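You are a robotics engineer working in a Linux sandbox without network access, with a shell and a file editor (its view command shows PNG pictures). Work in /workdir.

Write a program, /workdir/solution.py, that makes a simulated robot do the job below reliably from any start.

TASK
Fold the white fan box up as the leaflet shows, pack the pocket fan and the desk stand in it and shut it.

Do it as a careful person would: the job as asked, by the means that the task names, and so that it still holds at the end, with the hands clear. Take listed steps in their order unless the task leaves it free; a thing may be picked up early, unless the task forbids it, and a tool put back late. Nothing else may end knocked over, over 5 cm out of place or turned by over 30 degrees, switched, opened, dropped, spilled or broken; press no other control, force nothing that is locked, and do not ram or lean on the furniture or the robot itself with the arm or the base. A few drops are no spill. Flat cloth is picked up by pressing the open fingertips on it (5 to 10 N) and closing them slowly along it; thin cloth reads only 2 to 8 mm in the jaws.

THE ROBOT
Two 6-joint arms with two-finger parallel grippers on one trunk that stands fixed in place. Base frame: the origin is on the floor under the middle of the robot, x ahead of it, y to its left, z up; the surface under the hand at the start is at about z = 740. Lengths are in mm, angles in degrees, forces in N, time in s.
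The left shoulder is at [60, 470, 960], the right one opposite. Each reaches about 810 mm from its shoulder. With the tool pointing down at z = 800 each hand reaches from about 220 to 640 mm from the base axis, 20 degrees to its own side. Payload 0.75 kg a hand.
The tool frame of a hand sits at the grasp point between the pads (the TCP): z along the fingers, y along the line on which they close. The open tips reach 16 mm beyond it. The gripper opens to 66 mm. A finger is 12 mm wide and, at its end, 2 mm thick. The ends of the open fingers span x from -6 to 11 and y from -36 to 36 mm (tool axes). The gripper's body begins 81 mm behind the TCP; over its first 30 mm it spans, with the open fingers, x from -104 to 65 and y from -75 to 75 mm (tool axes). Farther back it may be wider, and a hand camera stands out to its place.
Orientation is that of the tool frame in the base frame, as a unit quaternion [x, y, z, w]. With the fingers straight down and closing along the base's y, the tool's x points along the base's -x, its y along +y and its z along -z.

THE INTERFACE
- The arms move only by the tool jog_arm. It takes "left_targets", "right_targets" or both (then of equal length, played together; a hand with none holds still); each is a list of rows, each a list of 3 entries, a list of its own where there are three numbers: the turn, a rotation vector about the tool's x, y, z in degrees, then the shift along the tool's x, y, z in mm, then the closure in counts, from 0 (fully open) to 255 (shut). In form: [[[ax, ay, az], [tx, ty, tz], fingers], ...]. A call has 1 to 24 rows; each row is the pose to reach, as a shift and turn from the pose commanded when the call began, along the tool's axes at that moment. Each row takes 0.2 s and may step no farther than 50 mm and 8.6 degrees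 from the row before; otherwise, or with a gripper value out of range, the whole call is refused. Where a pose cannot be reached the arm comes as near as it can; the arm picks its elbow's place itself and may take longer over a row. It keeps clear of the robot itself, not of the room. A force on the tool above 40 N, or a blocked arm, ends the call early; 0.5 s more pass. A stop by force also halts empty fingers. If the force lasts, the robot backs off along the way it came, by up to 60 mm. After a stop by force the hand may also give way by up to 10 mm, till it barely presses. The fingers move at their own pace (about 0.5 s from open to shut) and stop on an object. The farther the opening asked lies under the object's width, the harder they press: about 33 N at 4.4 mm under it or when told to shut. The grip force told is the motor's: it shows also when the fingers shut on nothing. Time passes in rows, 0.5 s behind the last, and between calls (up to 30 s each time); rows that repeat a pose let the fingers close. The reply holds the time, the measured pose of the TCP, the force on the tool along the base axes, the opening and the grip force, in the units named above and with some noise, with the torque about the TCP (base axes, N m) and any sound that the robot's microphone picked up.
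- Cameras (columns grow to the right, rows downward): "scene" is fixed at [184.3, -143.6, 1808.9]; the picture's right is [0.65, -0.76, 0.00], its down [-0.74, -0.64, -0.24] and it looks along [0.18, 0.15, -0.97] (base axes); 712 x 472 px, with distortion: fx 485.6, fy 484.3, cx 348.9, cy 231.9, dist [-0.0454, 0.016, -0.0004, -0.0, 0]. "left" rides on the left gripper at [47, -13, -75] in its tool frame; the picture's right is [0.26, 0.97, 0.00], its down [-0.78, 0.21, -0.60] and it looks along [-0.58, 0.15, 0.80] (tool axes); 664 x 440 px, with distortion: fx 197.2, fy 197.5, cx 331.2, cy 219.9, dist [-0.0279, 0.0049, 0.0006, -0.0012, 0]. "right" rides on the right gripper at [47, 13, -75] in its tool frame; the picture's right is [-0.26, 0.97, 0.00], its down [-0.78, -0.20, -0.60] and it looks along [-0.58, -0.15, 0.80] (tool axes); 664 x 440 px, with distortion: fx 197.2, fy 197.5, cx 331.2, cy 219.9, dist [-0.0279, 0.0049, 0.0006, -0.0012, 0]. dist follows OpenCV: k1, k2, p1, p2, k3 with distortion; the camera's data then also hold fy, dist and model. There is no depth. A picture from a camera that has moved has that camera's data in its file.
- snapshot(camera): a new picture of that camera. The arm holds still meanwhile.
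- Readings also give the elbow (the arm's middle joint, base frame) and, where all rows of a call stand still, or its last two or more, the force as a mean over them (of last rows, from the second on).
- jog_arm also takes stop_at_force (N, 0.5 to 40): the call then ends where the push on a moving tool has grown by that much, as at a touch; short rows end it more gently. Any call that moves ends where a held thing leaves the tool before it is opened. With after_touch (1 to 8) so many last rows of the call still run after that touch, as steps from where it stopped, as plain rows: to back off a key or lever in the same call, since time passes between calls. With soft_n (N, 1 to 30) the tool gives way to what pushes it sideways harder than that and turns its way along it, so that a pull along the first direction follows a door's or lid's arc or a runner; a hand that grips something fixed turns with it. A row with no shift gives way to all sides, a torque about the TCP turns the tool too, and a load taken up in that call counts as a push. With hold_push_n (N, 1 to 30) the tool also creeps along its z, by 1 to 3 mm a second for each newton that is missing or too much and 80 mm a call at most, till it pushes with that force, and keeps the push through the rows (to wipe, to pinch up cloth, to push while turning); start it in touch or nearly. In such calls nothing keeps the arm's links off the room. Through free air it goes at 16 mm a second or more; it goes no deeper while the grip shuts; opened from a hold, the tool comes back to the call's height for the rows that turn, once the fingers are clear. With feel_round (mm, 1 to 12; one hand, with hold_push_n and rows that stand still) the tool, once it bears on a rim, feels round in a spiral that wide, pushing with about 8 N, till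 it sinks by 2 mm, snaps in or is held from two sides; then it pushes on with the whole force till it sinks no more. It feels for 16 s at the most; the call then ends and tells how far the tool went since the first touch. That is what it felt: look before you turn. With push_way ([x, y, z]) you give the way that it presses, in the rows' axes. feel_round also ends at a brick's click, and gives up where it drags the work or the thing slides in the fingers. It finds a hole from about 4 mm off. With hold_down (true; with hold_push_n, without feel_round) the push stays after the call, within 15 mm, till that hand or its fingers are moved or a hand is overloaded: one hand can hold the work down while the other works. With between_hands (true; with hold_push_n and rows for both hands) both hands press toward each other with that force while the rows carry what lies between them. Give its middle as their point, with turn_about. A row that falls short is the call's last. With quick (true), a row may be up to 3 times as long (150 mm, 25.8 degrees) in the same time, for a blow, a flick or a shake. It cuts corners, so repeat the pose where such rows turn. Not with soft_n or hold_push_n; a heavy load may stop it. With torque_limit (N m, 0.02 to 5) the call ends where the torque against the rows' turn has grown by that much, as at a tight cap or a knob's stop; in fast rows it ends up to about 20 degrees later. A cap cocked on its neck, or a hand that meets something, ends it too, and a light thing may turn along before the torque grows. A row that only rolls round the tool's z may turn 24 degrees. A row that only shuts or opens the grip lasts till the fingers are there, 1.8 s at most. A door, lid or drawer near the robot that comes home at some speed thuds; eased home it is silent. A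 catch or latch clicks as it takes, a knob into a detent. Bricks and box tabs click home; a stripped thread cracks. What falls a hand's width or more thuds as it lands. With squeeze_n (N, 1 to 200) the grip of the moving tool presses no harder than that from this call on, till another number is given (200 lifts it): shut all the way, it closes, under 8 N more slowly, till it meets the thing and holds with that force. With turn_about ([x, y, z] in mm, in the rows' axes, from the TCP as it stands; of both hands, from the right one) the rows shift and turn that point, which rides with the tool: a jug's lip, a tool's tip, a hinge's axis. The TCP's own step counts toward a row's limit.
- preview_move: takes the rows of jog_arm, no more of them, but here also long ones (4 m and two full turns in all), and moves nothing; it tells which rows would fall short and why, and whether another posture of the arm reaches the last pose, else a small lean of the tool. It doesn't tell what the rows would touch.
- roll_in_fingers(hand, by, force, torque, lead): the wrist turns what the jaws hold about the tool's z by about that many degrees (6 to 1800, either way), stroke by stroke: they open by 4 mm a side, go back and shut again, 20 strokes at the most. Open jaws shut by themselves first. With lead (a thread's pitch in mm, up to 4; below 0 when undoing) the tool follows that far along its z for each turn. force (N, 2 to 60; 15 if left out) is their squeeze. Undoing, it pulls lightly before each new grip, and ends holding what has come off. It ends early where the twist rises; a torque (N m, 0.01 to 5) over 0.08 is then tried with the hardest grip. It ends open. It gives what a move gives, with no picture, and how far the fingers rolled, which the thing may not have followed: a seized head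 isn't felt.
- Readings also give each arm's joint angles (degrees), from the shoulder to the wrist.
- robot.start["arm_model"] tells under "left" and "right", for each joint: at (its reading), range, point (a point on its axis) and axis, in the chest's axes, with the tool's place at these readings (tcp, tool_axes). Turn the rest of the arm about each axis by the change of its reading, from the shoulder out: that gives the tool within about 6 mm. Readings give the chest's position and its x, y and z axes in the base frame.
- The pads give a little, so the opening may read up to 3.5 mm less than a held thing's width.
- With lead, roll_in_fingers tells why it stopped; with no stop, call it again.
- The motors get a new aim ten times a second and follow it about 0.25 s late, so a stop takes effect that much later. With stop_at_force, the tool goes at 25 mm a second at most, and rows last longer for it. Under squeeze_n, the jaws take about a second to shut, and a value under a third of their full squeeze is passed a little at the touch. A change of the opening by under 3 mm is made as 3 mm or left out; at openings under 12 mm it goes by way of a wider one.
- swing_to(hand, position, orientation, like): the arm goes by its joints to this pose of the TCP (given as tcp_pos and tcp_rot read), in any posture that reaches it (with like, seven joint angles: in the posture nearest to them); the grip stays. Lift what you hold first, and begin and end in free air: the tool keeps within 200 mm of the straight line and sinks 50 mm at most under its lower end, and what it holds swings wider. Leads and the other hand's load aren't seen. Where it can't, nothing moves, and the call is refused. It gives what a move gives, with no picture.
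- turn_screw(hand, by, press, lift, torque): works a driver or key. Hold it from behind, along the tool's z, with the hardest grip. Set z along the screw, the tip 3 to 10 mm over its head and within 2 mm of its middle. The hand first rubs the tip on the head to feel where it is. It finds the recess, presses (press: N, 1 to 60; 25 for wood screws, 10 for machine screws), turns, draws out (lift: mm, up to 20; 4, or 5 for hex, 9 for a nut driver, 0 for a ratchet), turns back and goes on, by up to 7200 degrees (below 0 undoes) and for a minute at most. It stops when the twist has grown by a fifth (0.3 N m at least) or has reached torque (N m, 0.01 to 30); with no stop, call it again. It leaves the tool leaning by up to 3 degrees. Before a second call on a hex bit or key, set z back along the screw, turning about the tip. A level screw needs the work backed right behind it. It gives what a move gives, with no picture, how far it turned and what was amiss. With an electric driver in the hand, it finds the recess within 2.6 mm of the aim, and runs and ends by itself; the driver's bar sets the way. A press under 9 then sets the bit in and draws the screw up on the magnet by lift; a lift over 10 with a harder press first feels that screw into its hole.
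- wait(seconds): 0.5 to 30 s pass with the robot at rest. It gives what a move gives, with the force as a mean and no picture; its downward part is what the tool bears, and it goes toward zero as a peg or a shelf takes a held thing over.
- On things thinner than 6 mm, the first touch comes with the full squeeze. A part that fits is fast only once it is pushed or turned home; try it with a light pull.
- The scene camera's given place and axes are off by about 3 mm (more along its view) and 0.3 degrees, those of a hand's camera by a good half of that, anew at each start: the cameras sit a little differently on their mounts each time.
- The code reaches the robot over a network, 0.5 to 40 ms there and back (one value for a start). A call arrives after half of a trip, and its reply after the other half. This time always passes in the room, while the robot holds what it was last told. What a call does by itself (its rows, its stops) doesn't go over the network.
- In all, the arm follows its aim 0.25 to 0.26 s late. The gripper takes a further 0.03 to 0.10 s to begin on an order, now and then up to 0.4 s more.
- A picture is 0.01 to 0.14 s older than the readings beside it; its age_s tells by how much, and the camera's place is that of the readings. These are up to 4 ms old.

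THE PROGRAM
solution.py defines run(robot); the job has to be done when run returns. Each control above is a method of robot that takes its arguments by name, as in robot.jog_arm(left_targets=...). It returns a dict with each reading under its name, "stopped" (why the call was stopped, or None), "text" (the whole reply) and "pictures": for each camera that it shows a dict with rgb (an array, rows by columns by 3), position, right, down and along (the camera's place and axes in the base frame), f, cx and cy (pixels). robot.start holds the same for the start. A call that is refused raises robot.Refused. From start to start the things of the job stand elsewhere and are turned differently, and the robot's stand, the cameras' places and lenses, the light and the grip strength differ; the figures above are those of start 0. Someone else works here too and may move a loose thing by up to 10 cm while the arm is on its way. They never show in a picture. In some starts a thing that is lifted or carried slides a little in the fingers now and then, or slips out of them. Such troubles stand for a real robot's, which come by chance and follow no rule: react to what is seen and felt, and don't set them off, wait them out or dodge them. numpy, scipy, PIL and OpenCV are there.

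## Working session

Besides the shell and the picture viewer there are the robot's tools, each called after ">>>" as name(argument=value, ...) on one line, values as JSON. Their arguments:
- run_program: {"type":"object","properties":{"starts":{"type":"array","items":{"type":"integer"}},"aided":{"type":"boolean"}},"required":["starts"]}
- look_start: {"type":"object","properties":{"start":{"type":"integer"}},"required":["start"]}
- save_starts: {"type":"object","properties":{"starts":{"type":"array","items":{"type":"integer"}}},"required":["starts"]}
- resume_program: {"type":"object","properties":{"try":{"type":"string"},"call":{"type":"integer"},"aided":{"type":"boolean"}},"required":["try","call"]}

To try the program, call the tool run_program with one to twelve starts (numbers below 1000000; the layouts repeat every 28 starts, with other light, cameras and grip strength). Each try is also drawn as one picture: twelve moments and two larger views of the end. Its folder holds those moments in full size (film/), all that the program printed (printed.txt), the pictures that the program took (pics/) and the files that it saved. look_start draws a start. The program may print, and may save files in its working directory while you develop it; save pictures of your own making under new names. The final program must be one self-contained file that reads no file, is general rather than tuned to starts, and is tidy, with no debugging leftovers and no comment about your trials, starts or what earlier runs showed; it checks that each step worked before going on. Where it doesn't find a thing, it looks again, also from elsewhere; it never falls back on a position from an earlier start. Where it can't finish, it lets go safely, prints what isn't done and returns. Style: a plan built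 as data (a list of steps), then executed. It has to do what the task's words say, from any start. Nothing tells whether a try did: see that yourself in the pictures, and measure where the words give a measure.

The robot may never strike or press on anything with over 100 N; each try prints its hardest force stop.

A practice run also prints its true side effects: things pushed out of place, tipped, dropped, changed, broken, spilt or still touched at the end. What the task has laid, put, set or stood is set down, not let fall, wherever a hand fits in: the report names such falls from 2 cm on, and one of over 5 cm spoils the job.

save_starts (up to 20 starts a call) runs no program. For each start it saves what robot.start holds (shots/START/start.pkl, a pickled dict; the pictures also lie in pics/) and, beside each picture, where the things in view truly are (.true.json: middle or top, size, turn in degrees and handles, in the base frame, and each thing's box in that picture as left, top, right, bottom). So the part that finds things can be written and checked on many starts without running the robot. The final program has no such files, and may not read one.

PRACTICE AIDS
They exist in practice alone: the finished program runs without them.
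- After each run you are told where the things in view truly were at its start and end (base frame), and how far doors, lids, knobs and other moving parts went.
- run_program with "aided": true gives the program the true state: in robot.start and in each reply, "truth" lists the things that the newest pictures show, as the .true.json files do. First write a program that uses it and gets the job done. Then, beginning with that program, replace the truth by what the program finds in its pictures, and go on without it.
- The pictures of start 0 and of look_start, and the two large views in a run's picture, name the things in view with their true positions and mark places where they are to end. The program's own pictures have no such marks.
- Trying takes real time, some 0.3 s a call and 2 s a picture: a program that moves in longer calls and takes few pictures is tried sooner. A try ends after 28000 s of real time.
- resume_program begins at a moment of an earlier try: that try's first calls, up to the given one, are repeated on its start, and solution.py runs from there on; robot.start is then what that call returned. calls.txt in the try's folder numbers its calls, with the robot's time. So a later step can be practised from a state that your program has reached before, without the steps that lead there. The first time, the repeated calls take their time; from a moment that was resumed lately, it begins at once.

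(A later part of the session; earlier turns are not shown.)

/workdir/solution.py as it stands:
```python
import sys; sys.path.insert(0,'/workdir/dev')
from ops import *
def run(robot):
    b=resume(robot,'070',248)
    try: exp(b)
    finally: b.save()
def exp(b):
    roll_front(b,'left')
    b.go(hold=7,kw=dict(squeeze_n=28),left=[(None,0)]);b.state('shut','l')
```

```bash
cd /workdir; cat dev/lib.py dev/core.py
```

```text
import numpy as np, pickle, json, cv2
from scipy.spatial.transform import Rotation as Rot
np.set_printoptions(precision=1,suppress=True,linewidth=200)
def pose(p=(0,0,0),R=None):
    T=np.eye(4);T[:3,3]=p
    if R is not None:T[:3,:3]=R
    return T
def inv(T):
    return pose(-T[:3,:3].T@T[:3,3],T[:3,:3].T)
def rexp(v): return cv2.Rodrigues(np.asarray(v,float))[0]
def rlog(R): return Rot.from_matrix(R).as_rotvec()
def rx(a): return rexp([np.radians(a),0,0])
def ry(a): return rexp([0,np.radians(a),0])
def rz(a): return rexp([0,0,np.radians(a)])
def app(T,P): return np.asarray(P,float)@T[:3,:3].T+T[:3,3]
DOWN=np.diag([-1.,1,-1])
def blend(A,B,t):
    return pose(A[:3,3]*(1-t)+B[:3,3]*t,A[:3,:3]@rexp(t*rlog(A[:3,:3].T@B[:3,:3])))
def diff(A,B):
    return np.r_[A[:3,3]-B[:3,3],np.degrees(rlog(A[:3,:3]@B[:3,:3].T))]
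J6=[0,1,3,4,5,6]
class Chain:
    def __init__(s,m,chest=(0,0,960)):
        s.q0=np.radians(m['at'])[J6];s.lim=np.radians(m['range'])[J6]
        s.pt=np.array(m['point'])[J6]+chest;s.ax=np.array(m['axis'])[J6];s.ax/=np.linalg.norm(s.ax,axis=1)[:,None]
        s.T0=pose(np.array(m['tcp'])+chest,Rot.from_matrix(np.array(m['tool_axes']).T).as_matrix())
    def fk(s,q,full=False):
        M=np.eye(4);pts=[];axs=[]
        for i in range(6):
            pts.append(app(M,s.pt[i]));axs.append(M[:3,:3]@s.ax[i])
            R=rexp(s.ax[i]*(q[i]-s.q0[i]));M=M@pose(s.pt[i]-R@s.pt[i],R)
        T=M@s.T0
        return (T,np.array(pts),np.array(axs)) if full else T
    def jac(s,q):
        T,p,a=s.fk(q,True)
        return T,np.vstack([np.cross(a,T[:3,3]-p).T,a.T])
    def ik(s,G,q):
        q=np.array(q,float);W=np.array([1,1,1,200,200,200.])
        for _ in range(40):
            T,J=s.jac(q);e=np.r_[G[:3,3]-T[:3,3],rlog(G[:3,:3]@T[:3,:3].T)]*W
            if np.abs(e).max()<.02:break
            J=J*W[:,None];d=np.linalg.solve(J.T@J+25*np.eye(6),J.T@e)
            q=np.clip(q+d*min(1,.4/np.abs(d).max()),s.lim[:,0],s.lim[:,1])
        return q,np.linalg.norm(e)
def cam_pose(p):
    return pose(p['position'],Rot.from_matrix(np.array([p['right'],p['down'],p['along']]).T).as_matrix())
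def project(p,q):
    z=np.maximum(q[...,2],1e-3);x=q[...,0]/z;y=q[...,1]/z;k1,k2,p1,p2,k3=p['dist'];r=np.minimum(x*x+y*y,6)
    s=1+k1*r+k2*r*r+k3*r**3
    return np.stack([p['f']*(x*s+2*p1*x*y+p2*(r+2*x*x))+p['cx'],p['fy']*(y*s+p1*(r+2*y*y)+2*p2*x*y)+p['cy']],-1)
def rays(p,px):
    K=np.array([[p['f'],0,p['cx']],[0,p['fy'],p['cy']],[0,0,1]])
    n=cv2.undistortPointsIter(np.asarray(px,float).reshape(-1,1,2),K,np.asarray(p['dist'],float),None,None,(3,30,1e-6)).reshape(-1,2)
    return np.c_[n,np.ones(len(n))]
def read_pose(r,h): return pose(r[h+'_tcp_pos'],Rot.from_quat(r[h+'_tcp_rot']).as_matrix())
def read_q(r,h): return np.radians(r[h+'_joint angles'])[J6]
def truth_box(tr):
    T={t['name'].replace('white fan box','').strip():t for t in tr}
    b=T[''];a=b['yaw']+180
    f,k=T.get('inner wall'),T.get('lid flap') or T.get('lid')
    if f and k and abs(f['now'])<1 and f['centre'][2]<743 and k['centre'][2]<743:
        w=np.array(f['centre'])-k['centre'];a=np.degrees(np.arctan2(w[1],w[0]))-90
    return pose([b['centre'][0],b['centre'][1],b['centre'][2]-1],rz(a))
SHORT={'front wall':'front','wall top':'rim','inner wall':'inner','back wall':'back','lid flap':'flap','left side':'Fs','right side':'Ns','left front ear':'Ffe','right front ear':'Nfe','left back ear':'Fbe','right back ear':'Nbe','left lid wing':'Fw','right lid wing':'Nw'}
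SEEN={}
def truth_line(tr):
    o=[]
    for t in sorted(tr,key=lambda t:t['name']):
        n=t['name'].replace('white fan box','').strip()
        if n=='': o.insert(0,'| %d,%d,%d y%.0f'%(*t['centre'],(t['yaw']+360)%360-180)+(f" tilt{t['tilt']}" if t['tilt'] else ''))
        elif 'now' in t and abs(t['now']-SEEN.get(n,0))>=1.5: o.append(f"{SHORT.get(n,n)}={t['now']:.0f}");SEEN[n]=t['now']
    return ' '.join(o)
class Rig:
    def __init__(s,robot):
        s.robot=robot;s.r=robot.start;s.log=[];s.shots=[];s.n=0
        s.ch={h:Chain(robot.start['arm_model'][h]) for h in('left','right')} if 'arm_model' in robot.start else pickle.load(open('/workdir/dev/chains.pkl','rb'))
        s.cmd={h:read_pose(s.r,h) for h in s.ch};s.grip={h:0 for h in s.ch}
    def take(s,r,kind):
        s.n+=1
        if 'left_tcp_pos' in r:s.r=r
        s.log.append(dict(kind=kind,cmd={h:s.cmd[h].copy() for h in s.cmd},grip=dict(s.grip),r={k:v for k,v in r.items() if k not in('pictures',)}))
        if r.get('stopped'):print('STOP',s.n,r['stopped'])
        for l in r['text'].split('\n'):
            if not l.startswith(('left_','right_','time','chest','left joints','right joints','taken','stop')) and l.strip():print('  >>',s.n,l[:200])
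        return r
    def meas(s,h): return read_pose(s.r,h)
    def q(s,h): return read_q(s.r,h)
    def swing(s,h,T):
        r=s.robot.swing_to(hand=h,position=T[:3,3].tolist(),orientation=Rot.from_matrix(T[:3,:3]).as_quat().tolist())
        s.cmd[h]=T.copy();return s.take(r,'swing')
    def rows(s,paths,**kw):
        n=max(len(p) for p in paths.values())
        for i in range(0,n,24):
            a={}
            for h,p in paths.items():
                p=(list(p)+[p[-1]]*(n-len(p)))[i:i+24];I=inv(s.cmd[h])
                a[h+'_targets']=[[np.degrees(rlog((I@T)[:3,:3])).tolist(),(I@T)[:3,3].tolist(),int(g)] for T,g in p]
                s.cmd[h],s.grip[h]=p[-1][0].copy(),p[-1][1]
            r=s.take(s.robot.jog_arm(**a,**kw),'jog')
            if r['stopped']:break
        return r
    def path(s,h,Ts,grip=None,step=30,turn=8,hold=0):
        g=s.grip[h] if grip is None else grip;A=s.cmd[h];out=[]
        for B in Ts:
            d=diff(B,A);n=max(1,int(np.ceil(max(np.linalg.norm(d[:3])/step,np.linalg.norm(d[3:])/turn))))
            out+=[(blend(A,B,(k+1)/n),g) for k in range(n)];A=B
        return out+[(A,g)]*hold
    def move(s,h,Ts,**kw): return s.rows({h:s.path(h,Ts,**kw)})
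    def snap(s,c,tag=''):
        r=s.take(s.robot.snapshot(camera=c),'snap');p=r['pictures'][c]
        s.shots.append(dict(cam=c,tag=tag,n=s.n,pic=p,r={k:v for k,v in s.r.items() if k!='pictures'},truth=r.get('truth'),cmd={h:s.cmd[h].copy() for h in s.cmd}))
        return p
    def wait(s,t): return s.take(s.robot.wait(seconds=t),'wait')
    def save(s): pickle.dump(dict(log=s.log,shots=s.shots,start=s.robot.start),open('log.pkl','wb'))
from vis import *
from scipy.optimize import least_squares
TIP=pose([0,0,16.5])
SAG=np.array([0,.114,.125,.6,.2,.8]);RUB=np.array([.03,.88,.5,.17,.26,.15]);STIFF=np.array([3,4.4,4,.85,2.5,.6])
HANDS=('left','right')
def aim(yaw,lean=0,roll=0): return rz(yaw)@ry(-lean)@DOWN@rz(roll)
class Unreachable(Exception):pass
class Arm:
    def __init__(s,name,start):
        s.name=name;s.ch=Chain(start['arm_model'][name]);s.off=np.zeros(6);s.tool=TIP.copy()
        s.mount=inv(read_pose(start,name))@cam_pose(start['pictures'][name]);s.camfix=np.eye(4)
        s.read(start);s.cmd=s.ch.fk(s.q);s.want=s.q.copy();s.way=np.zeros(6);s.grip=0;s.push=np.zeros(3);s.bias=np.zeros((2,6))
    def read(s,r):
        q=read_q(r,s.name);T,J=s.ch.jac(q);J=J[:3];s.q=q+J.T@np.linalg.solve(J@J.T+9000*np.eye(3),np.array(r[s.name+'_tcp_pos'])-T[:3,3])
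        s.force=np.array(r[s.name+'_ft_force']);s.width=r[s.name+'_grip_width']
    def tip(s,q=None): return s.ch.fk((s.q if q is None else q)+s.off)@s.tool
    def eye(s,q=None): return s.ch.fk((s.q if q is None else q)+s.off)@s.mount@s.camfix
    def solve(s,T,q):
        q,e=s.ch.ik(T@inv(s.tool),q+s.off);q=q-s.off
        if e>1 or q[2]<np.radians(14) or (q<s.ch.lim[:,0]+.04).any() or (q>s.ch.lim[:,1]-.04).any():raise Unreachable(f'{s.name} {T[:3,3]} q={np.degrees(q)} e={e:.1f}')
        return q
    def order(s,q,way,push):
        T,p,a=s.ch.fk(q,True)
        def torque(x,f,j):t=(a*np.cross(x-p,f)).sum(1)/1000;t[j+1:]=0;return t
        g=sum(torque(x,[0,0,-9.81*m],j) for m,x,j in((.8,(p[1]+p[2])/2,1),(.75,.4*p[2]+.6*p[3],2),(.4,(p[3]+p[4])/2,3),(.1,(p[4]+p[5])/2,4),(.8,app(T,[-15,0,-95]),5)))
        b=np.where(way>0,s.bias[0],s.bias[1])*np.abs(way)
        return s.ch.fk(q+np.radians(RUB*way-SAG*g+b+torque(app(T,TIP[:3,3]),push,5)/STIFF))
    def load(s):
        """The force that the tip exerts, from how far the joints trail their aim."""
        T,p,a=s.ch.fk(s.q,True);J=np.cross(a,app(T,TIP[:3,3])-p)/1000/STIFF[:,None];w=np.array([3,1,1,1,1,.3])[:,None]
        return s.push+np.linalg.lstsq(J*w,np.degrees(s.want-s.q)*w[:,0],rcond=None)[0]
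    def plan(s,pts,step,turn):
        """pts: (tip pose, opening or None, push or None) -> rows"""
        A=s.tip(s.want);rows=[];q=s.want;g=s.grip;f=s.push;way=s.way
        for B,w,F in pts:
            B=A if B is None else B;G=g if w is None else 255*(1-w/66);F=f if F is None else np.array(F,float)
            d=diff(B,A);n=max(1,int(np.ceil(max(np.linalg.norm(d[:3])/step,np.linalg.norm(d[3:])/turn))))
            for k in np.arange(1,n+1)/n:
                q1=s.solve(blend(A,B,k),q);dq=np.degrees(q1-q);way=np.clip(way+dq/.06,-1,1);q=q1
                rows.append((s.order(q,way,f+(F-f)*k),g+(G-g)*k))
            A,g,f=B,G,F
        s.want,s.way,s.push=q,way,f
        return rows
class Bot:
    def __init__(s,robot):
        s.arm={h:Arm(h,robot.start) for h in HANDS};s.n=0;s.scenefix=np.eye(4);s.box=None;s.folds={};s.attach(robot)
    def attach(s,robot):s.robot=robot;s.log=[];s.shots=[];s.states={};s.r=robot.start;s.out=open('out.txt','a',buffering=1)
    def say(s,*a):print(s.n,*a,file=s.out)
    def take(s,r):
        s.n+=1;s.r=r
        if 'left_tcp_pos' in r:
            for a in s.arm.values():a.read(r)
        s.log.append(dict(n=s.n,r={k:v for k,v in r.items() if k not in('pictures','text')},**{h:dict(q=a.q,want=a.want,cmd=a.cmd,push=a.push,tip=a.tip(),goal=a.tip(a.want)) for h,a in s.arm.items()}))
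        for l in r['text'].split('\n'):
            if not l.startswith(('left_','right_','time','chest','left joints','right joints','taken','stops so')) and l.strip():s.say('>>',l[:220])
        s.keep();return r
    def keep(s):s.states[s.n]=pickle.dumps({k:v for k,v in s.__dict__.items() if k not in('robot','log','shots','out','r','states')})
    def swing(s,h,T):
        a=s.arm[h];q=a.solve(T,a.q);C=a.ch.fk(q)
        r=s.robot.swing_to(hand=h,position=C[:3,3].tolist(),orientation=Rot.from_matrix(C[:3,:3]).as_quat().tolist(),like=np.insert(np.degrees(q),2,0).tolist())
        a.cmd=C;a.way=np.zeros(6);a.push=np.zeros(3);s.take(r);a.want=a.q.copy();s.keep()
    def play(s,rows,**kw):
        n=max(map(len,rows.values()));rows={h:[(s.arm[h].cmd,s.arm[h].grip)]+r+r[-1:]*(n-len(r)) for h,r in rows.items()}
        fine={h:[] for h in rows}
        for i in range(n):
            D=[diff(r[i+1][0],r[i][0]) for r in rows.values()];m=max(1,int(np.ceil(max(max(np.linalg.norm(d[:3])/48,np.linalg.norm(d[3:])/8.4) for d in D))))
            for h,r in rows.items():fine[h]+=[(blend(r[i][0],r[i+1][0],(k+1)/m),r[i+1][1]) for k in range(m)]
        n=len(fine[h]);size=int(np.ceil(n/np.ceil(n/24)))
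        for i in range(0,n,size):
            arg={}
            for h,r in fine.items():
                a=s.arm[h];I=inv(a.cmd);r=r[i:i+size]
                arg[h+'_targets']=[[np.degrees(rlog((I@T)[:3,:3])).tolist(),(I@T)[:3,3].tolist(),int(round(g))] for T,g in r];a.cmd,a.grip=r[-1]
            r=s.take(s.robot.jog_arm(**arg,**kw))
            if r['stopped']:
                s.sync()
                s.keep();return r
            if 'out of reach' in r['text']:raise RuntimeError('out of reach')
        return r
    def sync(s):
        for a in s.arm.values():a.want=a.q.copy();a.way=np.zeros(6);a.push=np.zeros(3);a.cmd=a.order(a.q,a.way,a.push)
    def go(s,step=30,turn=7,hold=0,kw={},**paths):
        rows={h:s.arm[h].plan([(p,None,None) if isinstance(p,np.ndarray) else (tuple(p)+(None,None))[:3] for p in pts],step,turn) for h,pts in paths.items()}
        n=max(map(len,rows.values()))
        return s.play({h:r+r[-1:]*(n-len(r)+hold) for h,r in rows.items()},**kw)
    def settle(s,*hands,tol=1.,tries=3):
        for _ in range(tries):
            rows={}
            for h in hands:
                a=s.arm[h];e=np.degrees(a.want-a.q)
                if np.linalg.norm(diff(a.tip(),a.tip(a.want))[:3])<tol:continue
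                for j in range(6):
                    if abs(a.way[j])>.9:a.bias[int(a.way[j]<0),j]=np.clip(a.bias[int(a.way[j]<0),j]+.6*e[j],-.5,.5)
                a.way=np.where(np.abs(e)>.07,np.sign(e),0);rows[h]=[(a.order(a.want,a.way,a.push),a.grip)]
            if not rows:break
            s.play(rows)
    def snap(s,c,tag=''):
        r=s.take(s.robot.snapshot(camera=c));p=r['pictures'][c]
        v=dict(cam=c,tag=tag,n=s.n,pic=p,q={h:a.q for h,a in s.arm.items()},truth=r.get('truth'),eye=cam_pose(p)@s.scenefix if c=='scene' else s.arm[c].eye(),tips={h:a.tip() for h,a in s.arm.items()},box=s.box,folds=dict(s.folds))
        s.shots.append(v);return v
    def state(s,tag='',hs='lr',tr=True):
        I=inv(s.box);f=lambda x,p=1:','.join(f'{v:.{p}f}' for v in x)
        s.say(tag,*[f"{h[0]}:{f((I@a.tip())[:3,3])} e{f(I[:3,:3]@diff(a.tip(),a.tip(a.want))[:3])} w{a.width:.0f} F{f(I[:3,:3]@a.load())}" for h,a in s.arm.items() if h[0] in hs],truth_line(s.r.get('truth',[])) if tr else '')
    def save(s):pickle.dump(dict(log=s.log,shots=s.shots),open('log.pkl','wb'));pickle.dump(s.states,open('states.pkl','wb'))
    def mark(s):
        pickle.dump({k:v for k,v in s.__dict__.items() if k not in('robot','log','shots','out','r')},open(f'state{s.n}.pkl','wb'));s.say('MARK',s.n)
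    def calibrate(s,views):
        obs=[]
        for v in views:
            C,n,rms,H=fit_view(v['pic'],inv(s.box)@v['eye'])
            if n>60 and rms<.5:
                cov=np.linalg.inv(H)*1.5**2+np.diag([.4,.4,.4,.08,.08,.08])**2;obs.append((v,C,np.linalg.cholesky(np.linalg.inv(cov)).T))
        B0=s.box
        def put(x):
            s.box=B0@pose([x[0],x[1],0],rz(x[2]));s.scenefix=twist(x[3:9])
            for a,y in zip(s.arm.values(),x[9:].reshape(2,12)):a.off=np.radians(y[:6]);a.camfix=twist(y[6:])
        sig=np.r_[50,50,20,3,3,5,.3,.3,.3,[1,1,1,2,2,2.5,2,2,2,.2,.2,.2]*2]
        def res(x):
            put(x);r=[x/sig]
            for v,C,W in obs:
                E=cam_pose(v['pic'])@s.scenefix if v['cam']=='scene' else s.arm[v['cam']].eye(v['q'][v['cam']])
                r.append(W@diff(inv(s.box@C)@E,np.eye(4)))
            return np.concatenate(r)
        f=least_squares(res,np.zeros(33),x_scale=sig,max_nfev=8);put(f.x)
        s.say('cal',len(obs),len(views),np.linalg.norm(f.fun[33:].reshape(-1,6),axis=1),f.x[:3],f.x[9:21],f.x[21:])
def resume(robot,path,n=None):
    import glob
    st=pickle.load(open(path,'rb')) if n is None else pickle.loads(pickle.load(open(glob.glob(f'/workdir/runs/{path}*/states.pkl')[0],'rb'))[n])
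    b=Bot.__new__(Bot);b.__dict__.update(st);b.attach(robot);return b
def at(b,u,v,z,yaw=0,lean=0,roll=0): return b.box@pose([u,v,z],aim(yaw,lean,roll))
PARK={'left':pose([300,400,950],aim(-20)),'right':pose([300,-400,950],aim(20))}
def begin(robot):
    b=Bot(robot);b.box=truth_box(robot.start['truth'])
    [b.swing(h,PARK[h]) for h in HANDS];V=[b.snap('scene')]
    c=b.box[:3,3]
    for h,sg in(('left',1),('right',-1)):
        for x,y,z,yaw,lean,roll in((330,200,130,-90,0,0),(400,160,90,-50,20,30),(330,60,130,-90,20,-50),(450,40,110,-45,35,-30),(320,-30,110,-80,30,40),(300,120,90,-120,10,0)):
            b.go(step=45,**{h:[pose([x,sg*y+.5*(c[1]-30),740+z],aim(sg*yaw,lean,sg*roll))]});V.append(b.snap(h))
        b.go(step=45,**{h:[PARK[h]]})
    b.calibrate(V);b.say('box err',diff(b.box,truth_box(b.r['truth'])));b.mark()
    return b

def tipat(b,u,v,z,R,finger=0,w=66):
    """Pose that puts the inner edge of one fingertip (finger=+-1 along the tool's y) at u,v,z."""
    return b.box@pose(np.array([u,v,z])-R[:,1]*finger*w/2,R)
def corner(b,p,R,finger=0,w=66):
    """Pose that puts the lowest corner of one fingertip's inner edge at p (box frame)."""
    return b.box@pose(np.array(p,float)-R[:,1]*finger*w/2+R[:,0]*6*np.clip(R[2,0]*8,-1,1),R)
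```

```bash
cd /workdir; cat dev/vis.py
```

```text
from lib import *
from scipy.spatial import cKDTree
HALF=1.4
def sym(pts): return pts+[(-u,v) for u,v in pts[::-1]]
def flip(pts,su,sv=1): return [(su*u,sv*v) for u,v in pts]
EAR=[(129.8,60.7),(177.5,60.7),(177.5,101),(167.7,120.7),(129.8,120.7)]
WING=[(122,-123.5),(132,-126.5),(141,-133),(150,-143),(159,-157),(167,-172),(167,-211),(122,-228)]
# name: parent, point on the crease, fold axis, outline
PANELS={'base':(None,None,None,sym([(126.5,-64.1),(126.5,64.1)])),
 'front':('base',(0,64.1),(1,0),sym([(127.5,64.1),(127.5,117.2)])),
 'rim':('front',(0,117.2),(1,0),sym([(123.5,117.2),(123.5,123.9)])),
 'inner':('rim',(0,123.9),(1,0),sym([(123.5,123.9),(120.5,175.5),(87.5,175.5),(85.5,178.5),(54.5,178.5),(52.5,175.5)])),
 'back':('base',(0,-64.1),(-1,0),sym([(126.5,-117),(126.5,-64.1)])),
 'lid':('back',(0,-117),(-1,0),sym([(122,-235.2),(122,-117)])),
 'flap':('lid',(0,-235.2),(-1,0),sym([(105,-279.7),(117,-235.2)]))}
for su,e in((1,'far'),(-1,'near')):
    PANELS[e+' side']=('base',(su*126.5,0),(0,-su),flip([(126.5,-60.7),(179.7,-60.7),(179.7,60.7),(126.5,60.7)],su))
    PANELS[e+' front ear']=(e+' side',(0,60.7),(1,0),flip(EAR,su))
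    PANELS[e+' back ear']=(e+' side',(0,-60.7),(-1,0),flip(EAR,su,-1))
    PANELS[e+' wing']=('lid',(su*122,0),(0,-su),flip(WING,su))
TRUTH={'front wall':'front','wall top':'rim','inner wall':'inner','back wall':'back','lid':'lid','lid flap':'flap'}
for a,b in(('left','far'),('right','near')):
    TRUTH.update({a+' side':b+' side',a+' front ear':b+' front ear',a+' back ear':b+' back ear',a+' lid wing':b+' wing'})
def truth_folds(tr):
    return {TRUTH[t['name'][14:]]:t['now'] for t in tr if t['name'][14:] in TRUTH}
def frames(folds):
    F={}
    for n,(par,pt,ax,_) in PANELS.items():
        if par is None:F[n]=np.eye(4);continue
        R=rexp(np.array([*ax,0.])*np.radians(folds.get(n,0)));p=np.array([*pt,HALF])
        F[n]=F[par]@pose(p-R@p,R)
    return F
def _samples(step=4):
    P,D,K=[],[],[]
    for k,(n,(_,_,_,o)) in enumerate(PANELS.items()):
        o=np.array(o,float)
        for a,b in zip(o,np.roll(o,-1,0)):
            L=np.linalg.norm(b-a);m=max(1,int(L/step))
            for z in(0,2*HALF):
                for t in(np.arange(m)+.5)/m:P.append([*(a+(b-a)*t),z]);D.append([*((b-a)/L),0]);K.append(k)
    return np.array(P),np.array(D),np.array(K)
SP,SD,SK=_samples()
def place(folds,idx=slice(None),d=0):
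    F=np.array(list(frames(folds).values()))[SK[idx]]
    return np.einsum('nij,nj->ni',F[:,:3,:3],SP[idx]+d*SD[idx])+F[:,:3,3]
def silhouette(pic,M,folds,up=2):
    """M: box -> camera. Samples on the outline of the box's picture, with outward normals."""
    H,W=pic['rgb'].shape[:2];mask=np.zeros((H*up,W*up),np.uint8)
    Q=app(M,place(folds));px=project(pic,Q)
    ok=(Q[:,2]>8)&(np.hypot(Q[:,0],Q[:,1])<2.4*Q[:,2])
    for k in range(len(PANELS)):
        for z in(0,2*HALF):
            s=(SK==k)&(SP[:,2]==z)&(Q[:,2]>8)
            if s.sum()>2:cv2.fillPoly(mask,[np.round((np.clip(px[s],-3000,3000)*up+(up-1)/2)*8).astype(np.int32)],1,shift=3)
    mask=cv2.morphologyEx(mask,cv2.MORPH_CLOSE,np.ones((5,5),np.uint8))
    t=project(pic,app(M,place(folds,d=.5)))-px;t/=np.linalg.norm(t,axis=1)[:,None]+1e-9;n=np.c_[t[:,1],-t[:,0]]
    ok&=(px[:,0]>4)&(px[:,0]<W-5)&(px[:,1]>4)&(px[:,1]<H-5)
    i=np.flatnonzero(ok)
    def at(d):
        x=np.round((px[i]+d*n[i])*up+(up-1)/2).astype(int);return mask[x[:,1],x[:,0]]
    a,b=at(1.1)|at(3),at(-1.1)|at(-3);k=a!=b
    return i[k],(n[i]*np.where(a,-1,1)[:,None])[k],mask[::up,::up]
def edges(pic):
    """Sub-pixel points where white card meets the wooden top, with normals toward the top."""
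    im=cv2.GaussianBlur(pic['rgb'].astype(np.float32),(0,0),.8);R,G,B=im[...,0],im[...,1],im[...,2]
    warm=np.log((R+8)/(B+8))
    gx,gy=cv2.Sobel(B,cv2.CV_32F,1,0)/8,cv2.Sobel(B,cv2.CV_32F,0,1)/8;g=np.hypot(gx,gy)
    y,x=np.nonzero(g[4:-4,4:-4]>5);x=x+4;y=y+4;n=-np.c_[gx[y,x],gy[y,x]]/g[y,x][:,None];p=np.c_[x,y].astype(np.float32)
    from scipy.ndimage import map_coordinates as mc
    def at(a,d):q=p+d*n;return mc(a,[q[:,1],q[:,0]],order=1,mode='nearest')
    a,b,c=at(g,-1),g[y,x],at(g,1);k=(b>=a)&(b>c)
    p=(p+n*(.5*(a-c)/np.minimum(a-2*b+c,-1e-6))[:,None])[k];n=n[k]
    wo,wi=at(warm,3.5),at(warm,-3);bo,bi=at(B,3.5),at(B,-3)
    k=(wo-wi>.17)&(bi>1.3*bo)&(at(R,3.5)>.25*at(R,-3))&(bi>45)
    return p[k],n[k]
def twist(x): return pose(x[:3],rexp(np.radians(x[3:6])))
def fit_view(pic,C,folds={},gates=(40,25,15,8,4,2.5,2.5),sig=(30,30,30,10,10,10),E=None):
    """C: camera in box frame; refined."""
    ep,en=E or edges(pic);x=np.zeros(6)
    if len(ep)<20:return C,0,9,None
    tree=None
    for gate in gates:
        i,n,_=silhouette(pic,inv(C@twist(x)),folds);P=place(folds,i)
        if len(i)<10:return C,0,9,None
        tree=cKDTree(np.c_[ep,en*gate*1.5])
        for it in range(3):
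            f=lambda x:project(pic,app(inv(C@twist(x)),P))
            px=f(x);d,j=tree.query(np.c_[px,n*gate*1.5]);k=d<gate*1.3
            r=((px-ep[j])*n).sum(1);J=np.stack([((f(x+1e-2*e)-px)*n).sum(1)*100 for e in np.eye(6)],1)
            w=k/(1+(r/(gate/4))**2);Pi=np.diag(1/np.array(sig)**2.)
            Hs=J.T@(J*w[:,None])+Pi;x-=np.linalg.solve(Hs,J.T@(w*r)+Pi@x)
    return C@twist(x),int(k.sum()),float(np.sqrt((w*r*r).sum()/max(w.sum(),1e-6))),Hs
def draw(pic,M,folds={},E=True,S=2):
    im=cv2.resize(pic['rgb'],None,fx=S,fy=S,interpolation=cv2.INTER_CUBIC)
    if E:
        for p in edges(pic)[0]:im[int(p[1]*S+S/2),int(p[0]*S+S/2)]=(0,0,255)
    i,n,_=silhouette(pic,M,folds)
    for p in project(pic,app(M,place(folds,i))):cv2.circle(im,(int(p[0]*S+S/2),int(p[1]*S+S/2)),1,(255,0,0),-1)
    return im
def grid(ims,out,cols=3):
    h=max(i.shape[0] for i in ims);w=max(i.shape[1] for i in ims);W=np.zeros((h*((len(ims)+cols-1)//cols),w*cols,3),np.uint8)
    for k,i in enumerate(ims):W[h*(k//cols):h*(k//cols)+i.shape[0],w*(k%cols):w*(k%cols)+i.shape[1]]=i
    cv2.imwrite(out,W[...,::-1])
```

```bash
cd /workdir; cat dev/ops.py; cat dev/o dev/dry.py dev/lg.py; cat /tmp/d.py
```

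```text
from core import *
OTHER={'left':'right','right':'left'};SIGN={'left':1,'right':-1}
def hand(facing,lean=0,tilt=0): return rz(facing)@rx(tilt)@ry(-lean)@DOWN
def finger(p,R,side=0,w=66):
    return pose(np.array(p,float)-R[:,1]*side*w/2+R[:,0]*6*np.clip(R[2,0]*8,-1,1),R)
def flat(x,y,yaw,z=740): return pose([x,y,z],rz(yaw))
def yaw_of(T): return np.degrees(np.arctan2(T[1,0],T[0,0]))
def sc(a): return np.sin(np.radians(a)),np.cos(np.radians(a))
def locate(b,views):
    obs=[]
    for v in views:
        if v['truth']:b.folds.update(truth_folds(v['truth']))
    for v in views:
        C,n,rms,H=fit_view(v['pic'],inv(b.box)@v['eye'],b.folds)
        if n>40 and rms<.6:
            k=3 if v['cam']=='scene' else 1
            cov=np.linalg.inv(H)*1.5**2+np.diag([.6*k,.6*k,.6*k,.12,.12,.12])**2;obs.append((v,C,np.linalg.cholesky(np.linalg.inv(cov)).T))
    B0=b.box;put=lambda x:B0@flat(*x,0)
    f=least_squares(lambda x:np.concatenate([x/50]+[W@diff(inv(put(x)@C)@v['eye'],np.eye(4)) for v,C,W in obs]),np.zeros(3),loss='soft_l1',f_scale=2)
    b.box=put(f.x);t=[v['truth'] for v in views if v['truth']]
    b.say('locate',len(obs),len(views),f.x,'res',np.linalg.norm(f.fun[3:].reshape(-1,6),axis=1),'box',b.box[:2,3],round(yaw_of(b.box),1),truth_line(t[-1]) if t else '')
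def up(b,h,z=110):
    T=b.arm[h].tip(b.arm[h].want).copy();T[2,3]=max(T[2,3],740+z);return T
def standby(b,h,z=120): return b.box@pose([0,SIGN[h]*170,z],hand(-90*SIGN[h],10))
def look(b):
    b.go(step=40,**{h:[up(b,h),(standby(b,h),66)] for h in HANDS})
    locate(b,[b.snap(c) for c in('scene','left','right')])
def hold(b,h,u=0,v=None,lean=30,force=15,w=66,z=2.8):
    v=-SIGN[h]*-25 if v is None else v
    P=lambda z:b.box@finger([u,v,z],hand(-90*SIGN[h],lean))
    b.go(**{h:[(P(90),w),P(30)]})
    b.go(step=8,**{h:[P(z+6),P(z),(None,None,[0,0,-force/2]),(None,None,[0,0,-force])]});b.state('hold',h[0],0)
def release(b,h,z=110):
    b.go(step=12,**{h:[(None,None,[0,0,0]),up(b,h,25),up(b,h,z)]})
def drag(b,goal,spots,force=10):
    P={h:(lambda z,h=h:b.box@finger([*spots[h],z],hand(-90*SIGN[h],10))) for h in HANDS}
    b.go(**{h:[(P[h](90),20),P[h](30)] for h in HANDS})
    b.go(step=8,**{h:[P[h](9),P[h](2.8),(None,None,[0,0,-force/2]),(None,None,[0,0,-force])] for h in HANDS});b.state('hold','lr',0)
    d=(goal-b.box)[:3,3];goal=pose(d*min(.1,8/np.linalg.norm(d)))@goal
    B0=b.box;T0={h:b.arm[h].tip(b.arm[h].want) for h in HANDS};n=int(max(np.linalg.norm(diff(goal@inv(B0)@T,T)[:3]) for T in T0.values())/10)+1
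    path={}
    for h,T in T0.items():
        L=[blend(B0,goal,k/n)@inv(B0)@T for k in range(n+1)];path[h]=[]
        for A,B in zip(L,L[1:]):
            d=(B-A)[:2,3];path[h].append((B,None,np.r_[.8*force*d/max(np.linalg.norm(d),2),-force]))
    for h in HANDS:
        B,_,f=path[h][-1];path[h].append((B,None,np.r_[1.35*f[:2],-force]))
    b.go(step=50,hold=1,**path);b.state('dragged')
    b.go(**{h:[(None,None,[0,0,-force])] for h in HANDS})
    b.box=blend(B0,goal,.92)
    b.go(step=12,**{h:[(None,None,[0,0,0]),up(b,h,25),up(b,h)] for h in HANDS})
def crease_frame(b,u,v,heading): return b.box@flat(u,v,heading,0)
def pinch_up(b,h,F,way,lean,length,along=0,roll=30,squeeze=14,gap=6):
    """way: +-1, the hand faces along +-y of the crease frame F (x outward along the flat panel)."""
    R=lambda t:ry(t)@hand(90*way,lean);a=b.arm[h];push=lambda x,z:F[:3,:3]@[x,0,z]
    P=lambda t,x,z,w=66:F@finger([x,along,z],R(t),way,w);x=length+gap-66
    b.go(**{h:[(P(2.5,x,70),66),P(2.5,x,25)]});b.go(step=8,**{h:[P(2.5,x,10)]});b.settle(h)
    b.go(step=3,**{h:[P(2.5,x,2.8),(None,None,push(0,-6))]});b.state('down',h[0])
    b.go(hold=3,kw=dict(squeeze_n=30),**{h:[(None,length+1,push(-3,-6))]});w=a.width;b.state('edge',h[0])
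    x=(inv(F)@a.tip())[0,3]-w/2
    b.go(**{h:[(P(2.5,x,2.8,w),None,push(0,-12)),(None,None,push(0,-20))]})
    b.go(hold=3,kw=dict(squeeze_n=squeeze),**{h:[(None,length-8)]});b.state('sq',h[0])
    b.go(turn=4,**{h:[(P(t,x,2.8,w),None,push(-2,-20)) for t in(-8,-roll)]})
    b.take(b.robot.wait(seconds=2));b.state('held',h[0]);ok=b.r[h+'_gripper_force']>3
    b.go(step=6,turn=5,**{h:[P(t,x,2.8,w) for t in(-roll*.75,-roll/2)]+[(None,None,[0,0,0])]})
    b.go(step=4,kw=dict(squeeze_n=200),**{h:[(P(-roll/2,x-8,6),66)]*3+[P(-roll/2,x-8,25),P(0,x-8,70)]});b.state('free',h[0])
    return ok,F
def fold_over(b,h,F,way,lean,length,peak,start=15,along=0,ramp=10,force=2.5,dwell=3,depth=14,limit=10):
    R=ry(ramp)@hand(90*way,lean);P=lambda x,z:F@finger([x,along,z],R,-way);sl,cl=sc(ramp+5)
    def at(a,f=1):
        s,c=sc(a)
        if a<85-ramp:
            x,z=length*c+1.4*s,1.4+length*s-1.4*c;d=min(depth,(z-2)/cl);x,z=x-d*sl,z-d*cl
        else:x,z=(length-depth)*c+1.4*s,1.4+(length-depth)*s-1.4*c
        side=np.interp(a,[35,65],[7,0])
        return (P(x,z),None,F[:3,:3]@[-f*(force*s+side),0,f*force*c*np.interp(a,[30,60],[.3,1])])
    b.go(**{h:[(P(length+10,70),66),P(length+10,20)]});b.go(step=6,**{h:[P(length+10,2.5)]})
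    b.go(step=5,**{h:[P(length,2.5)]+[at(a) for a in np.arange(start,60,6)]});b.state('60',h[0])
    b.go(step=8,**{h:[at(a) for a in np.linspace(60,peak,12)]},hold=1);b.state('peak',h[0])
    n=b.arm[h].push
    for _ in range(int(dwell/2)):
        reach(b,h,n,limit=limit,tries=1);b.take(b.robot.wait(seconds=1.3));b.state('held',h[0])
    x=max(22,length*sc(.575*peak-6)[1]+12);b.go(step=14,**{h:[at(a,0) for a in np.linspace(peak,75,7)]+[P(x,length-depth),P(x,length+30)]});b.state('free',h[0])
def reach(b,h,n,limit=8,tol=1.,tries=4):
    """Pushes harder along n (base axes) till the tip has got to its aim."""
    a=b.arm[h];n=np.array(n,float)/np.linalg.norm(n)
    for _ in range(tries):
        e=n@(a.tip(a.want)-a.tip())[:3,3];f=np.clip(.5*e,-n@a.push,limit-n@a.push)
        if abs(e)<tol or abs(f)<.2:break
        a.push=a.push+f*n
        if e>0:a.way=np.sign(np.round(np.degrees(a.ch.ik(pose(3*n)@a.ch.fk(a.want),a.want)[0]-a.want),1))
        b.play({h:[(a.order(a.want,a.way,a.push),a.grip)]})
def fold_ear(b,h,su,sv,peak,lean=22,z=18,dwell=3,side=86,force=1.5,r=40,t0=-15):
    outer=su*sv;u0=126.5+(z-1.4)/np.tan(np.radians(side))
    def P(t,z=z,gap=1.4,f=0):
        s,c=sc(t);a,l=r*s-gap*c,r*c+gap*s;w=np.interp(t,[-30,0,45],[66,44,34])
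        R=hand(-sv*(90-su*np.interp(t,[70,160],[0,55])),lean)
        return (b.box@pose(np.array([su*(u0-a),sv*(60.7+l),z])-R[:,1]*outer*w/2+R[:,0]*6,R),w,b.box[:3,:3]@[-su*c*f,-sv*s*f,0])
    b.go(**{h:[P(t0,95,gap=16),P(t0,68,gap=16)]});b.go(step=12,**{h:[P(t0,gap=16)]});b.state('ear0',h[0])
    b.go(step=7,**{h:[P(a,f=force*(a>0)) for a in(*range(t0,140,15),peak)]});b.state('ear',h[0])
    reach(b,h,b.arm[h].push)
    if dwell:b.take(b.robot.wait(seconds=dwell))
    b.go(step=12,**{h:[P(a) for a in(135,120,100,80)]+[P(75,gap=12),P(75,90,gap=12)]});b.state('free',h[0])
def on_inner(front,rim,inner,r,out=1.4):
    """(v, z) of a point on the inner wall's under side, r from its crease, and the wall's direction."""
    d=lambda a:np.array(sc(a)[::-1]);a=front+rim+inner
    return np.array([64.1,1.4])+53.1*d(front)+6.7*d(front+rim)+r*d(a)+out*d(a-90),a
def lift_front(b,h,u=40,s=10,lean=5,tilt=-27,top=90):
    R=rx(tilt)@hand(0,lean);P=lambda p,f=(0,0):(b.box@finger([u,*p],R,1),66,b.box[:3,:3]@[0,*f])
    def at(a):
        p,d=on_inner(a,5,72,s);return P(p,np.interp(a,[0,30,90],[11,9,8])*unit(d+75))
    b.go(step=12,**{h:[P((165,70)),P((165,25)),P((140,s)),P((130,s))]});b.state('l0',h[0])
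    trim={h:np.zeros(3)};follow(b,'l',trim,most=5,**{h:[at(a) for a in(0,8,16,26,38,50,62,74,84,top)]})
    b.go(step=10,**{h:[at(a)[:2] +((0,0,0),) for a in(75,60,48)]+[P((125,55)),P((125,115))]});b.state('lifted',h[0])
def roll_front(b,h,u=40,s=36,lean=5):
    R=hand(0,lean);P=lambda p,f=(0,0),w=66:(b.box@finger([u,*p],R,-1,w),w,b.box[:3,:3]@[0,*f])
    def at(front,rim,inner,f):
        p,d=on_inner(front,rim,inner,s);return P(p+2*unit(0)*sc(d)[0],f*unit(d+75))
    b.go(**{h:[P((135,120)),P((135,75))]});b.state('r0',h[0]);trim={h:np.zeros(3)}
    follow(b,'r',trim,most=4,step=6,**{h:[at(*k) for k in((46,2,34,1),(60,3,40,2),(75,5,48,3),(90,7,56,4),(92,9,68,5),(92,10,80,6),(92,15,92,6),(92,25,100,6))]})
    for v,z,w in((33,36,48),(37,32,33),(44,30,24)):
        T=P((v,z),(0,-2),w);b.go(step=5,**{h:[(T[0],None,T[2])]});b.state('m',h[0]);b.go(hold=2,**{h:[(None,w)]});b.state('c',h[0])
def close_front(b,h):
    b.go(hold=7,kw=dict(squeeze_n=28),**{h:[(None,0)]});b.state('shut',h[0])
    if b.arm[h].width<5:return
    b.go(hold=6,kw=dict(squeeze_n=8),**{h:[(None,0,[0,0,0])]});b.state('light',h[0])
    for f in(12,18,24,30):
        r=b.go(hold=3,**{h:[(None,None,[0,0,-f])]});b.state(f'f{f}',h[0])
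        if 'click' in r['text']:break
    b.go(**{h:[(None,None,[0,0,0])]});b.go(hold=3,kw=dict(squeeze_n=200),**{h:[(None,40)]});b.go(**{h:[up(b,h)]});b.state('up',h[0])
def press_rim(b,h,u=-85,lean=20):
    P=lambda z:b.box@pose([u,59,z],hand(90,lean))
    b.go(step=12,**{h:[(None,None,[0,0,0]),up(b,h,25),up(b,h,75)]})
    b.go(**{h:[(P(85),20)]});b.go(step=6,**{h:[P(66),P(58)]});b.state('rim')
    for f in(5,10,15,20,25,30):
        b.go(**{h:[(None,None,[0,0,-f])]});b.state('rim',h[0])
def nudge(b,h,su,lean=32):
    R=hand(-90*SIGN[h],lean);side=su*SIGN[h]
    P=lambda u,z:(b.box@finger([su*u,SIGN[h]*40,z],R,side,60),60)
    b.go(**{h:[P(146,85)]});b.go(step=10,**{h:[P(146,40)]});b.go(step=4,hold=3,**{h:[P(123,40)]});b.state('nudge',h[0])
    b.go(step=8,**{h:[P(143,40),P(143,90)]});b.state('nudged',h[0])
def grab_base(b,h,u):hold(b,h,u,SIGN[h]*17,force=22,w=6)
def rest(b,h):b.go(step=40,**{h:[up(b,h),(standby(b,h),66)]})
def true_box(b):
    t=[t for t in b.r['truth'] if t['name']=='white fan box'][0];b.box=flat(*t['centre'][:2],t['yaw']+180)
def on_lid(back,lid,r,d):
    """(v, z) of the point r along the lid from its crease and d toward its inside; the lid's direction."""
    e=lambda a:np.array([-sc(a)[1],sc(a)[0]]);a=back+lid
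    return np.array([-64.1,1.4])+52.9*e(back)+r*e(a)+d*e(a+90),e(a),e(a+90)
def raise_back(b,h,su=-1,top=65,lean=45):
    def at(a,d=15,w=None,f=0):
        p,e,n=on_lid(a,0,46+(d-15)*min(1,55/max(d,55)),d);R=rx(-a)@ry(-9*su)@hand(90,lean)
        return (b.box@pose([su*(122-.156*d),*p],R),w,b.box[:3,:3]@[0,*(f*n)])
    b.go(**{h:[at(0,100,28),at(0,55,28)]});b.go(step=8,**{h:[at(0,15,28)]});b.state('b0',h[0])
    b.go(hold=5,kw=dict(squeeze_n=25),**{h:[(None,0)]});b.state('b1',h[0])
    b.go(step=8,turn=4,hold=2,**{h:[at(a,f=2.5) for a in np.arange(5,top+1,5)]});b.take(b.robot.wait(seconds=8));b.state('b2',h[0])
    b.go(step=10,**{h:[at(a) for a in np.linspace(top,top*.55,4)]});b.go(hold=3,kw=dict(squeeze_n=200),**{h:[(None,28)]})
    b.go(step=15,**{h:[at(top*.55,55,28),at(top*.55,90,28)]});b.state('b3',h[0])
def hold_rim(b,h,u=0,lean=30,force=18):
    R=hand(-90,lean);P=lambda z:b.box@finger([u,61.5,z],R)
    b.go(**{h:[(P(110),30),P(75)]});b.go(step=5,**{h:[P(55.5),(None,None,[0,0,-force/2]),(None,None,[0,0,-force])]});b.state('rim',h[0])
def shut(b,h,start,u=-45,lean=50):
    R=hand(90,lean);P=lambda p,f=(0,0):(b.box@pose(np.array([u,*p])+R[:,0]*6,R),30,b.box[:3,:3]@[0,*f]);o=OTHER[h]
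    def at(back,lid,f=2.5):
        if back<58:
            p,e,n=on_lid(back,0,119.6,-1.4);return P(p+[17,-27],(2,0))
        p,e,n=on_lid(back,lid,88,-1.4);return P(p,f*n+[1.5-lid/45,0])
    p=on_lid(start,0,119.6,0)[0]
    b.go(**{h:[P(p+[-35,60]),P(p+[-35,-30]),P(p+[0,-30])]});b.state('s0',h[0])
    b.go(step=10,**{h:[at(a,0) for a in(*np.arange(start,58,8),66,74,82,90)]});b.state('s2')
    b.go(step=10,**{h:[at(90,a) for a in(10,20,30,40)]});b.state('s3')
    for a in(55,62,68,74):
        b.go(step=5,**{h:[at(90,a)]});b.state(f's{a}')
        if a==68:b.snap('left')
    b.go(step=8,**{o:[(None,None,[0,0,0]),b.box@pose([25,66,66],hand(-90,30)),b.box@pose([25,150,90],hand(-90,40))]});b.state('off')
    b.go(step=5,**{h:[at(90,90)]});b.state('s90',h[0]);b.snap('left')
    for f in(8,14):b.go(hold=3,**{h:[(None,None,[0,0,-f])]});b.state(f'f{f}',h[0])
    release(b,h,90);b.go(**{h:[P((-150,170))]});b.state('free');b.take(b.robot.wait(seconds=10));b.state('later');b.snap('left')
def wrap(a,half=180):return (a+half)%(2*half)-half
def carry(b,h,x,y,facing,z,width,u,v,turn=0,lean=0):
    P=lambda z:pose([x,y,740+z],hand(facing,lean));Q=lambda z:b.box@pose([u,v,z],hand(turn,lean))
    b.go(**{h:[(P(165),66),P(45)]});b.go(step=10,**{h:[P(z)]});b.state('p0',h[0])
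    b.go(hold=7,kw=dict(squeeze_n=25),**{h:[(None,0)]});b.state('p1',h[0])
    b.go(step=15,**{h:[P(165)]});b.go(**{h:[Q(165),Q(80)]});b.state('p2',h[0])
    b.go(step=8,**{h:[Q(z+3),(None,None,[0,0,-4])]});b.state('p3',h[0])
    b.go(hold=3,kw=dict(squeeze_n=200),**{h:[(None,width+14,[0,0,0])]});b.go(step=15,**{h:[Q(70)]});b.go(**{h:[Q(170),PARK[h]]})
    b.say([(t['name'],t['centre'],t['yaw'],t['tilt']) for t in b.r['truth'] if 'box' not in t['name']])
def unit(a):return np.array(sc(a)[::-1])
def lid_push(b,u,back,lid,r,f,lean=55,w=40):
    R=hand(90,lean)
    if back<58:p=on_lid(back,0,119.6,-1.4)[0]+30*unit(lean-103)+6*R[1:,0];f=np.array([2,0])
    else:p,e,n=on_lid(back,lid,r,-1.4-6*abs(sc(180-back-lid-lean)[0]));f=f*n
    return (b.box@pose([u,*p],R),w,b.box[:3,:3]@[0,*f])
def flap_push(b,u,el,phi,f,s=24,gap=0,lean=45):
    c=on_lid(90,90-el,118.2,0)[0];n=unit(el-phi+90);p=c+s*unit(el-phi)+n*(1.4+gap+6*abs(sc(el-phi+lean)[0]))
    return (b.box@pose([u,*p],hand(-90,lean)),40,b.box[:3,:3]@[0,*(-f*n)])
def shut1(b,start,u=-10):
    T=lid_push(b,u,start,0,0,0)[0];S=lambda v,z:(pose(b.box[:3,:3]@[0,v,z])@T,40)
    b.go(right=[S(-70,110),S(-70,0),S(-12,0)]);b.state('s0','r')
    b.go(step=10,right=[lid_push(b,u,a,0,np.interp(a,[58,90],[84,58]),2) for a in np.linspace(start,90,9)]);b.state('s1','r')
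    b.go(step=8,right=[lid_push(b,u,90,a,r,250/r) for a,r in((8,58),(16,58),(24,58),(34,58),(44,58),(50,58))]);b.state('s2','r')
def follow(b,tag,trim,gain=.3,most=7,step=5,**paths):
    for k in range(len(next(iter(paths.values())))):
        b.go(step=step,**{h:[(p[k][0],p[k][1],p[k][2]+trim[h])] for h,p in paths.items()});b.state(f'{tag}{k}',[h[0] for h in paths])
        for h in paths:
            a=b.arm[h];trim[h]=np.clip(trim[h]+gain*(a.tip(a.want)-a.tip())[:3,3],-most,most)
def shut2(b,phi=55,u=-10,s=28):
    L=lambda v,z,lean=50:b.box@pose([u,v,z],hand(-90,lean));trim={h:np.zeros(3) for h in HANDS}
    b.go(step=12,left=[(None,None,[0,0,0]),L(75,68),L(105,95),L(105,140),flap_push(b,u,40,phi,0,s,gap=18)]);b.state('off');b.snap('left')
    K=[(40,phi),(40,70),(40,82),(40,94),(39,104),(38,112),(36,114),(32,114),(28,113),(24,111),(20,109),(16,107)]
    F=[min(260,6*(p-phi))/s*sc(p-el)[0] for el,p in K]
    follow(b,'t',trim,left=[flap_push(b,u,el,p,0,s)[:2]+(b.box[:3,:3]@[0,-f,0],) for (el,p),f in zip(K,F)],right=[lid_push(b,u,90,90-el,58,0)[:2]+(b.box[:3,:3]@[0,1.5+.7*f,-3.5],) for (el,p),f in zip(K,F)])
    b.snap('left')
    b.go(step=5,left=[(None,None,[0,0,0]),L(75,70),L(110,100)],right=[(None,None,[0,0,-5])]);b.state('let');b.snap('left')
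    b.go(step=4,right=[lid_push(b,u,90,92,58,8,lean=45)]);b.state('down','r')
    b.go(hold=3,right=[(None,None,[0,0,-18])]);b.state('f','r')
    release(b,'right',170);b.state('free','');b.take(b.robot.wait(seconds=10));b.state('later','');b.snap('left');b.say(truth_folds(b.r['truth']))
#!/bin/bash
cd /workdir; d=$(ls -dt runs/*_start* | head -1); echo $d; cat $d/out.txt | cut -c1-260 | tail -${N:-80}
ulimit -v 2500000; export OMP_NUM_THREADS=1
[ -n "$1" ] && timeout 100 python3 dev/show.py - "$@"
true
from ops import *
import glob,io
class FakeRobot:
    start={}
    def wait(s,**k):return None
class Dry(Bot):
    def __init__(s,run='045',n=264):
        s.__dict__.update(pickle.loads(pickle.load(open(glob.glob(f'/workdir/runs/{run}*/states.pkl')[0],'rb'))[n]));s.robot=FakeRobot();s.tr=[];s.r={}
    def say(s,*a):pass
    def state(s,*a,**k):pass
    def take(s,r):return dict(text='click',stopped=None)
    def keep(s):pass
    def play(s,rows,**k):
        for h,r in rows.items():
            a=s.arm[h];a.cmd,a.grip=r[-1];a.q=a.want.copy();a.width=66*(1-a.grip/255)
            for T,g in r:s.tr.append((h,T))
        return dict(text='click',stopped=None)
    def home(s):
        s.tr=[]
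        for h,a in s.arm.items():a.want=a.solve(PARK[h],np.radians([40*SIGN[h],10,80,0,80,40*SIGN[h]]));a.q=a.want.copy();a.push=np.zeros(3)
    def minx(s):return min(app(T,[0,0,16.5])[0] for h,T in s.tr if T[2,3]<800)
import sys; sys.path.insert(0,'/workdir/dev')
from ops import *
import glob
d=glob.glob(f'/workdir/runs/{sys.argv[1]}*')[0];h=sys.argv[2];a,z=int(sys.argv[3]),int(sys.argv[4])
L=pickle.load(open(d+'/log.pkl','rb'))['log'];S=pickle.load(open(d+'/states.pkl','rb'))
for l in L:
    if a<=l['n']<=z and h+'_grip_width' in l['r']:
        B=pickle.loads(S[l['n']])['box'];I=inv(B);r=l[h];T=I@r['tip'];w=l['r'][h+'_grip_width']
        print(l['n'],'f-',T[:3,3]-T[:3,1]*w/2,'f+',T[:3,3]+T[:3,1]*w/2,'e',diff(T,I@r['goal']),'w',w,l['r'][h+'_gripper_force'],'ft',I[:3,:3]@l['r'][h+'_ft_force'],truth_line(l['r'].get('truth',[])))
import sys; sys.path.insert(0,'/workdir/dev');sys.path.insert(0,'/workdir')
from dry import *
import solution
b=Dry(sys.argv[1],int(sys.argv[2]));b.snap=lambda *a:None;b.r={'truth':[]}
solution.exp(b);print('dry ok')
```

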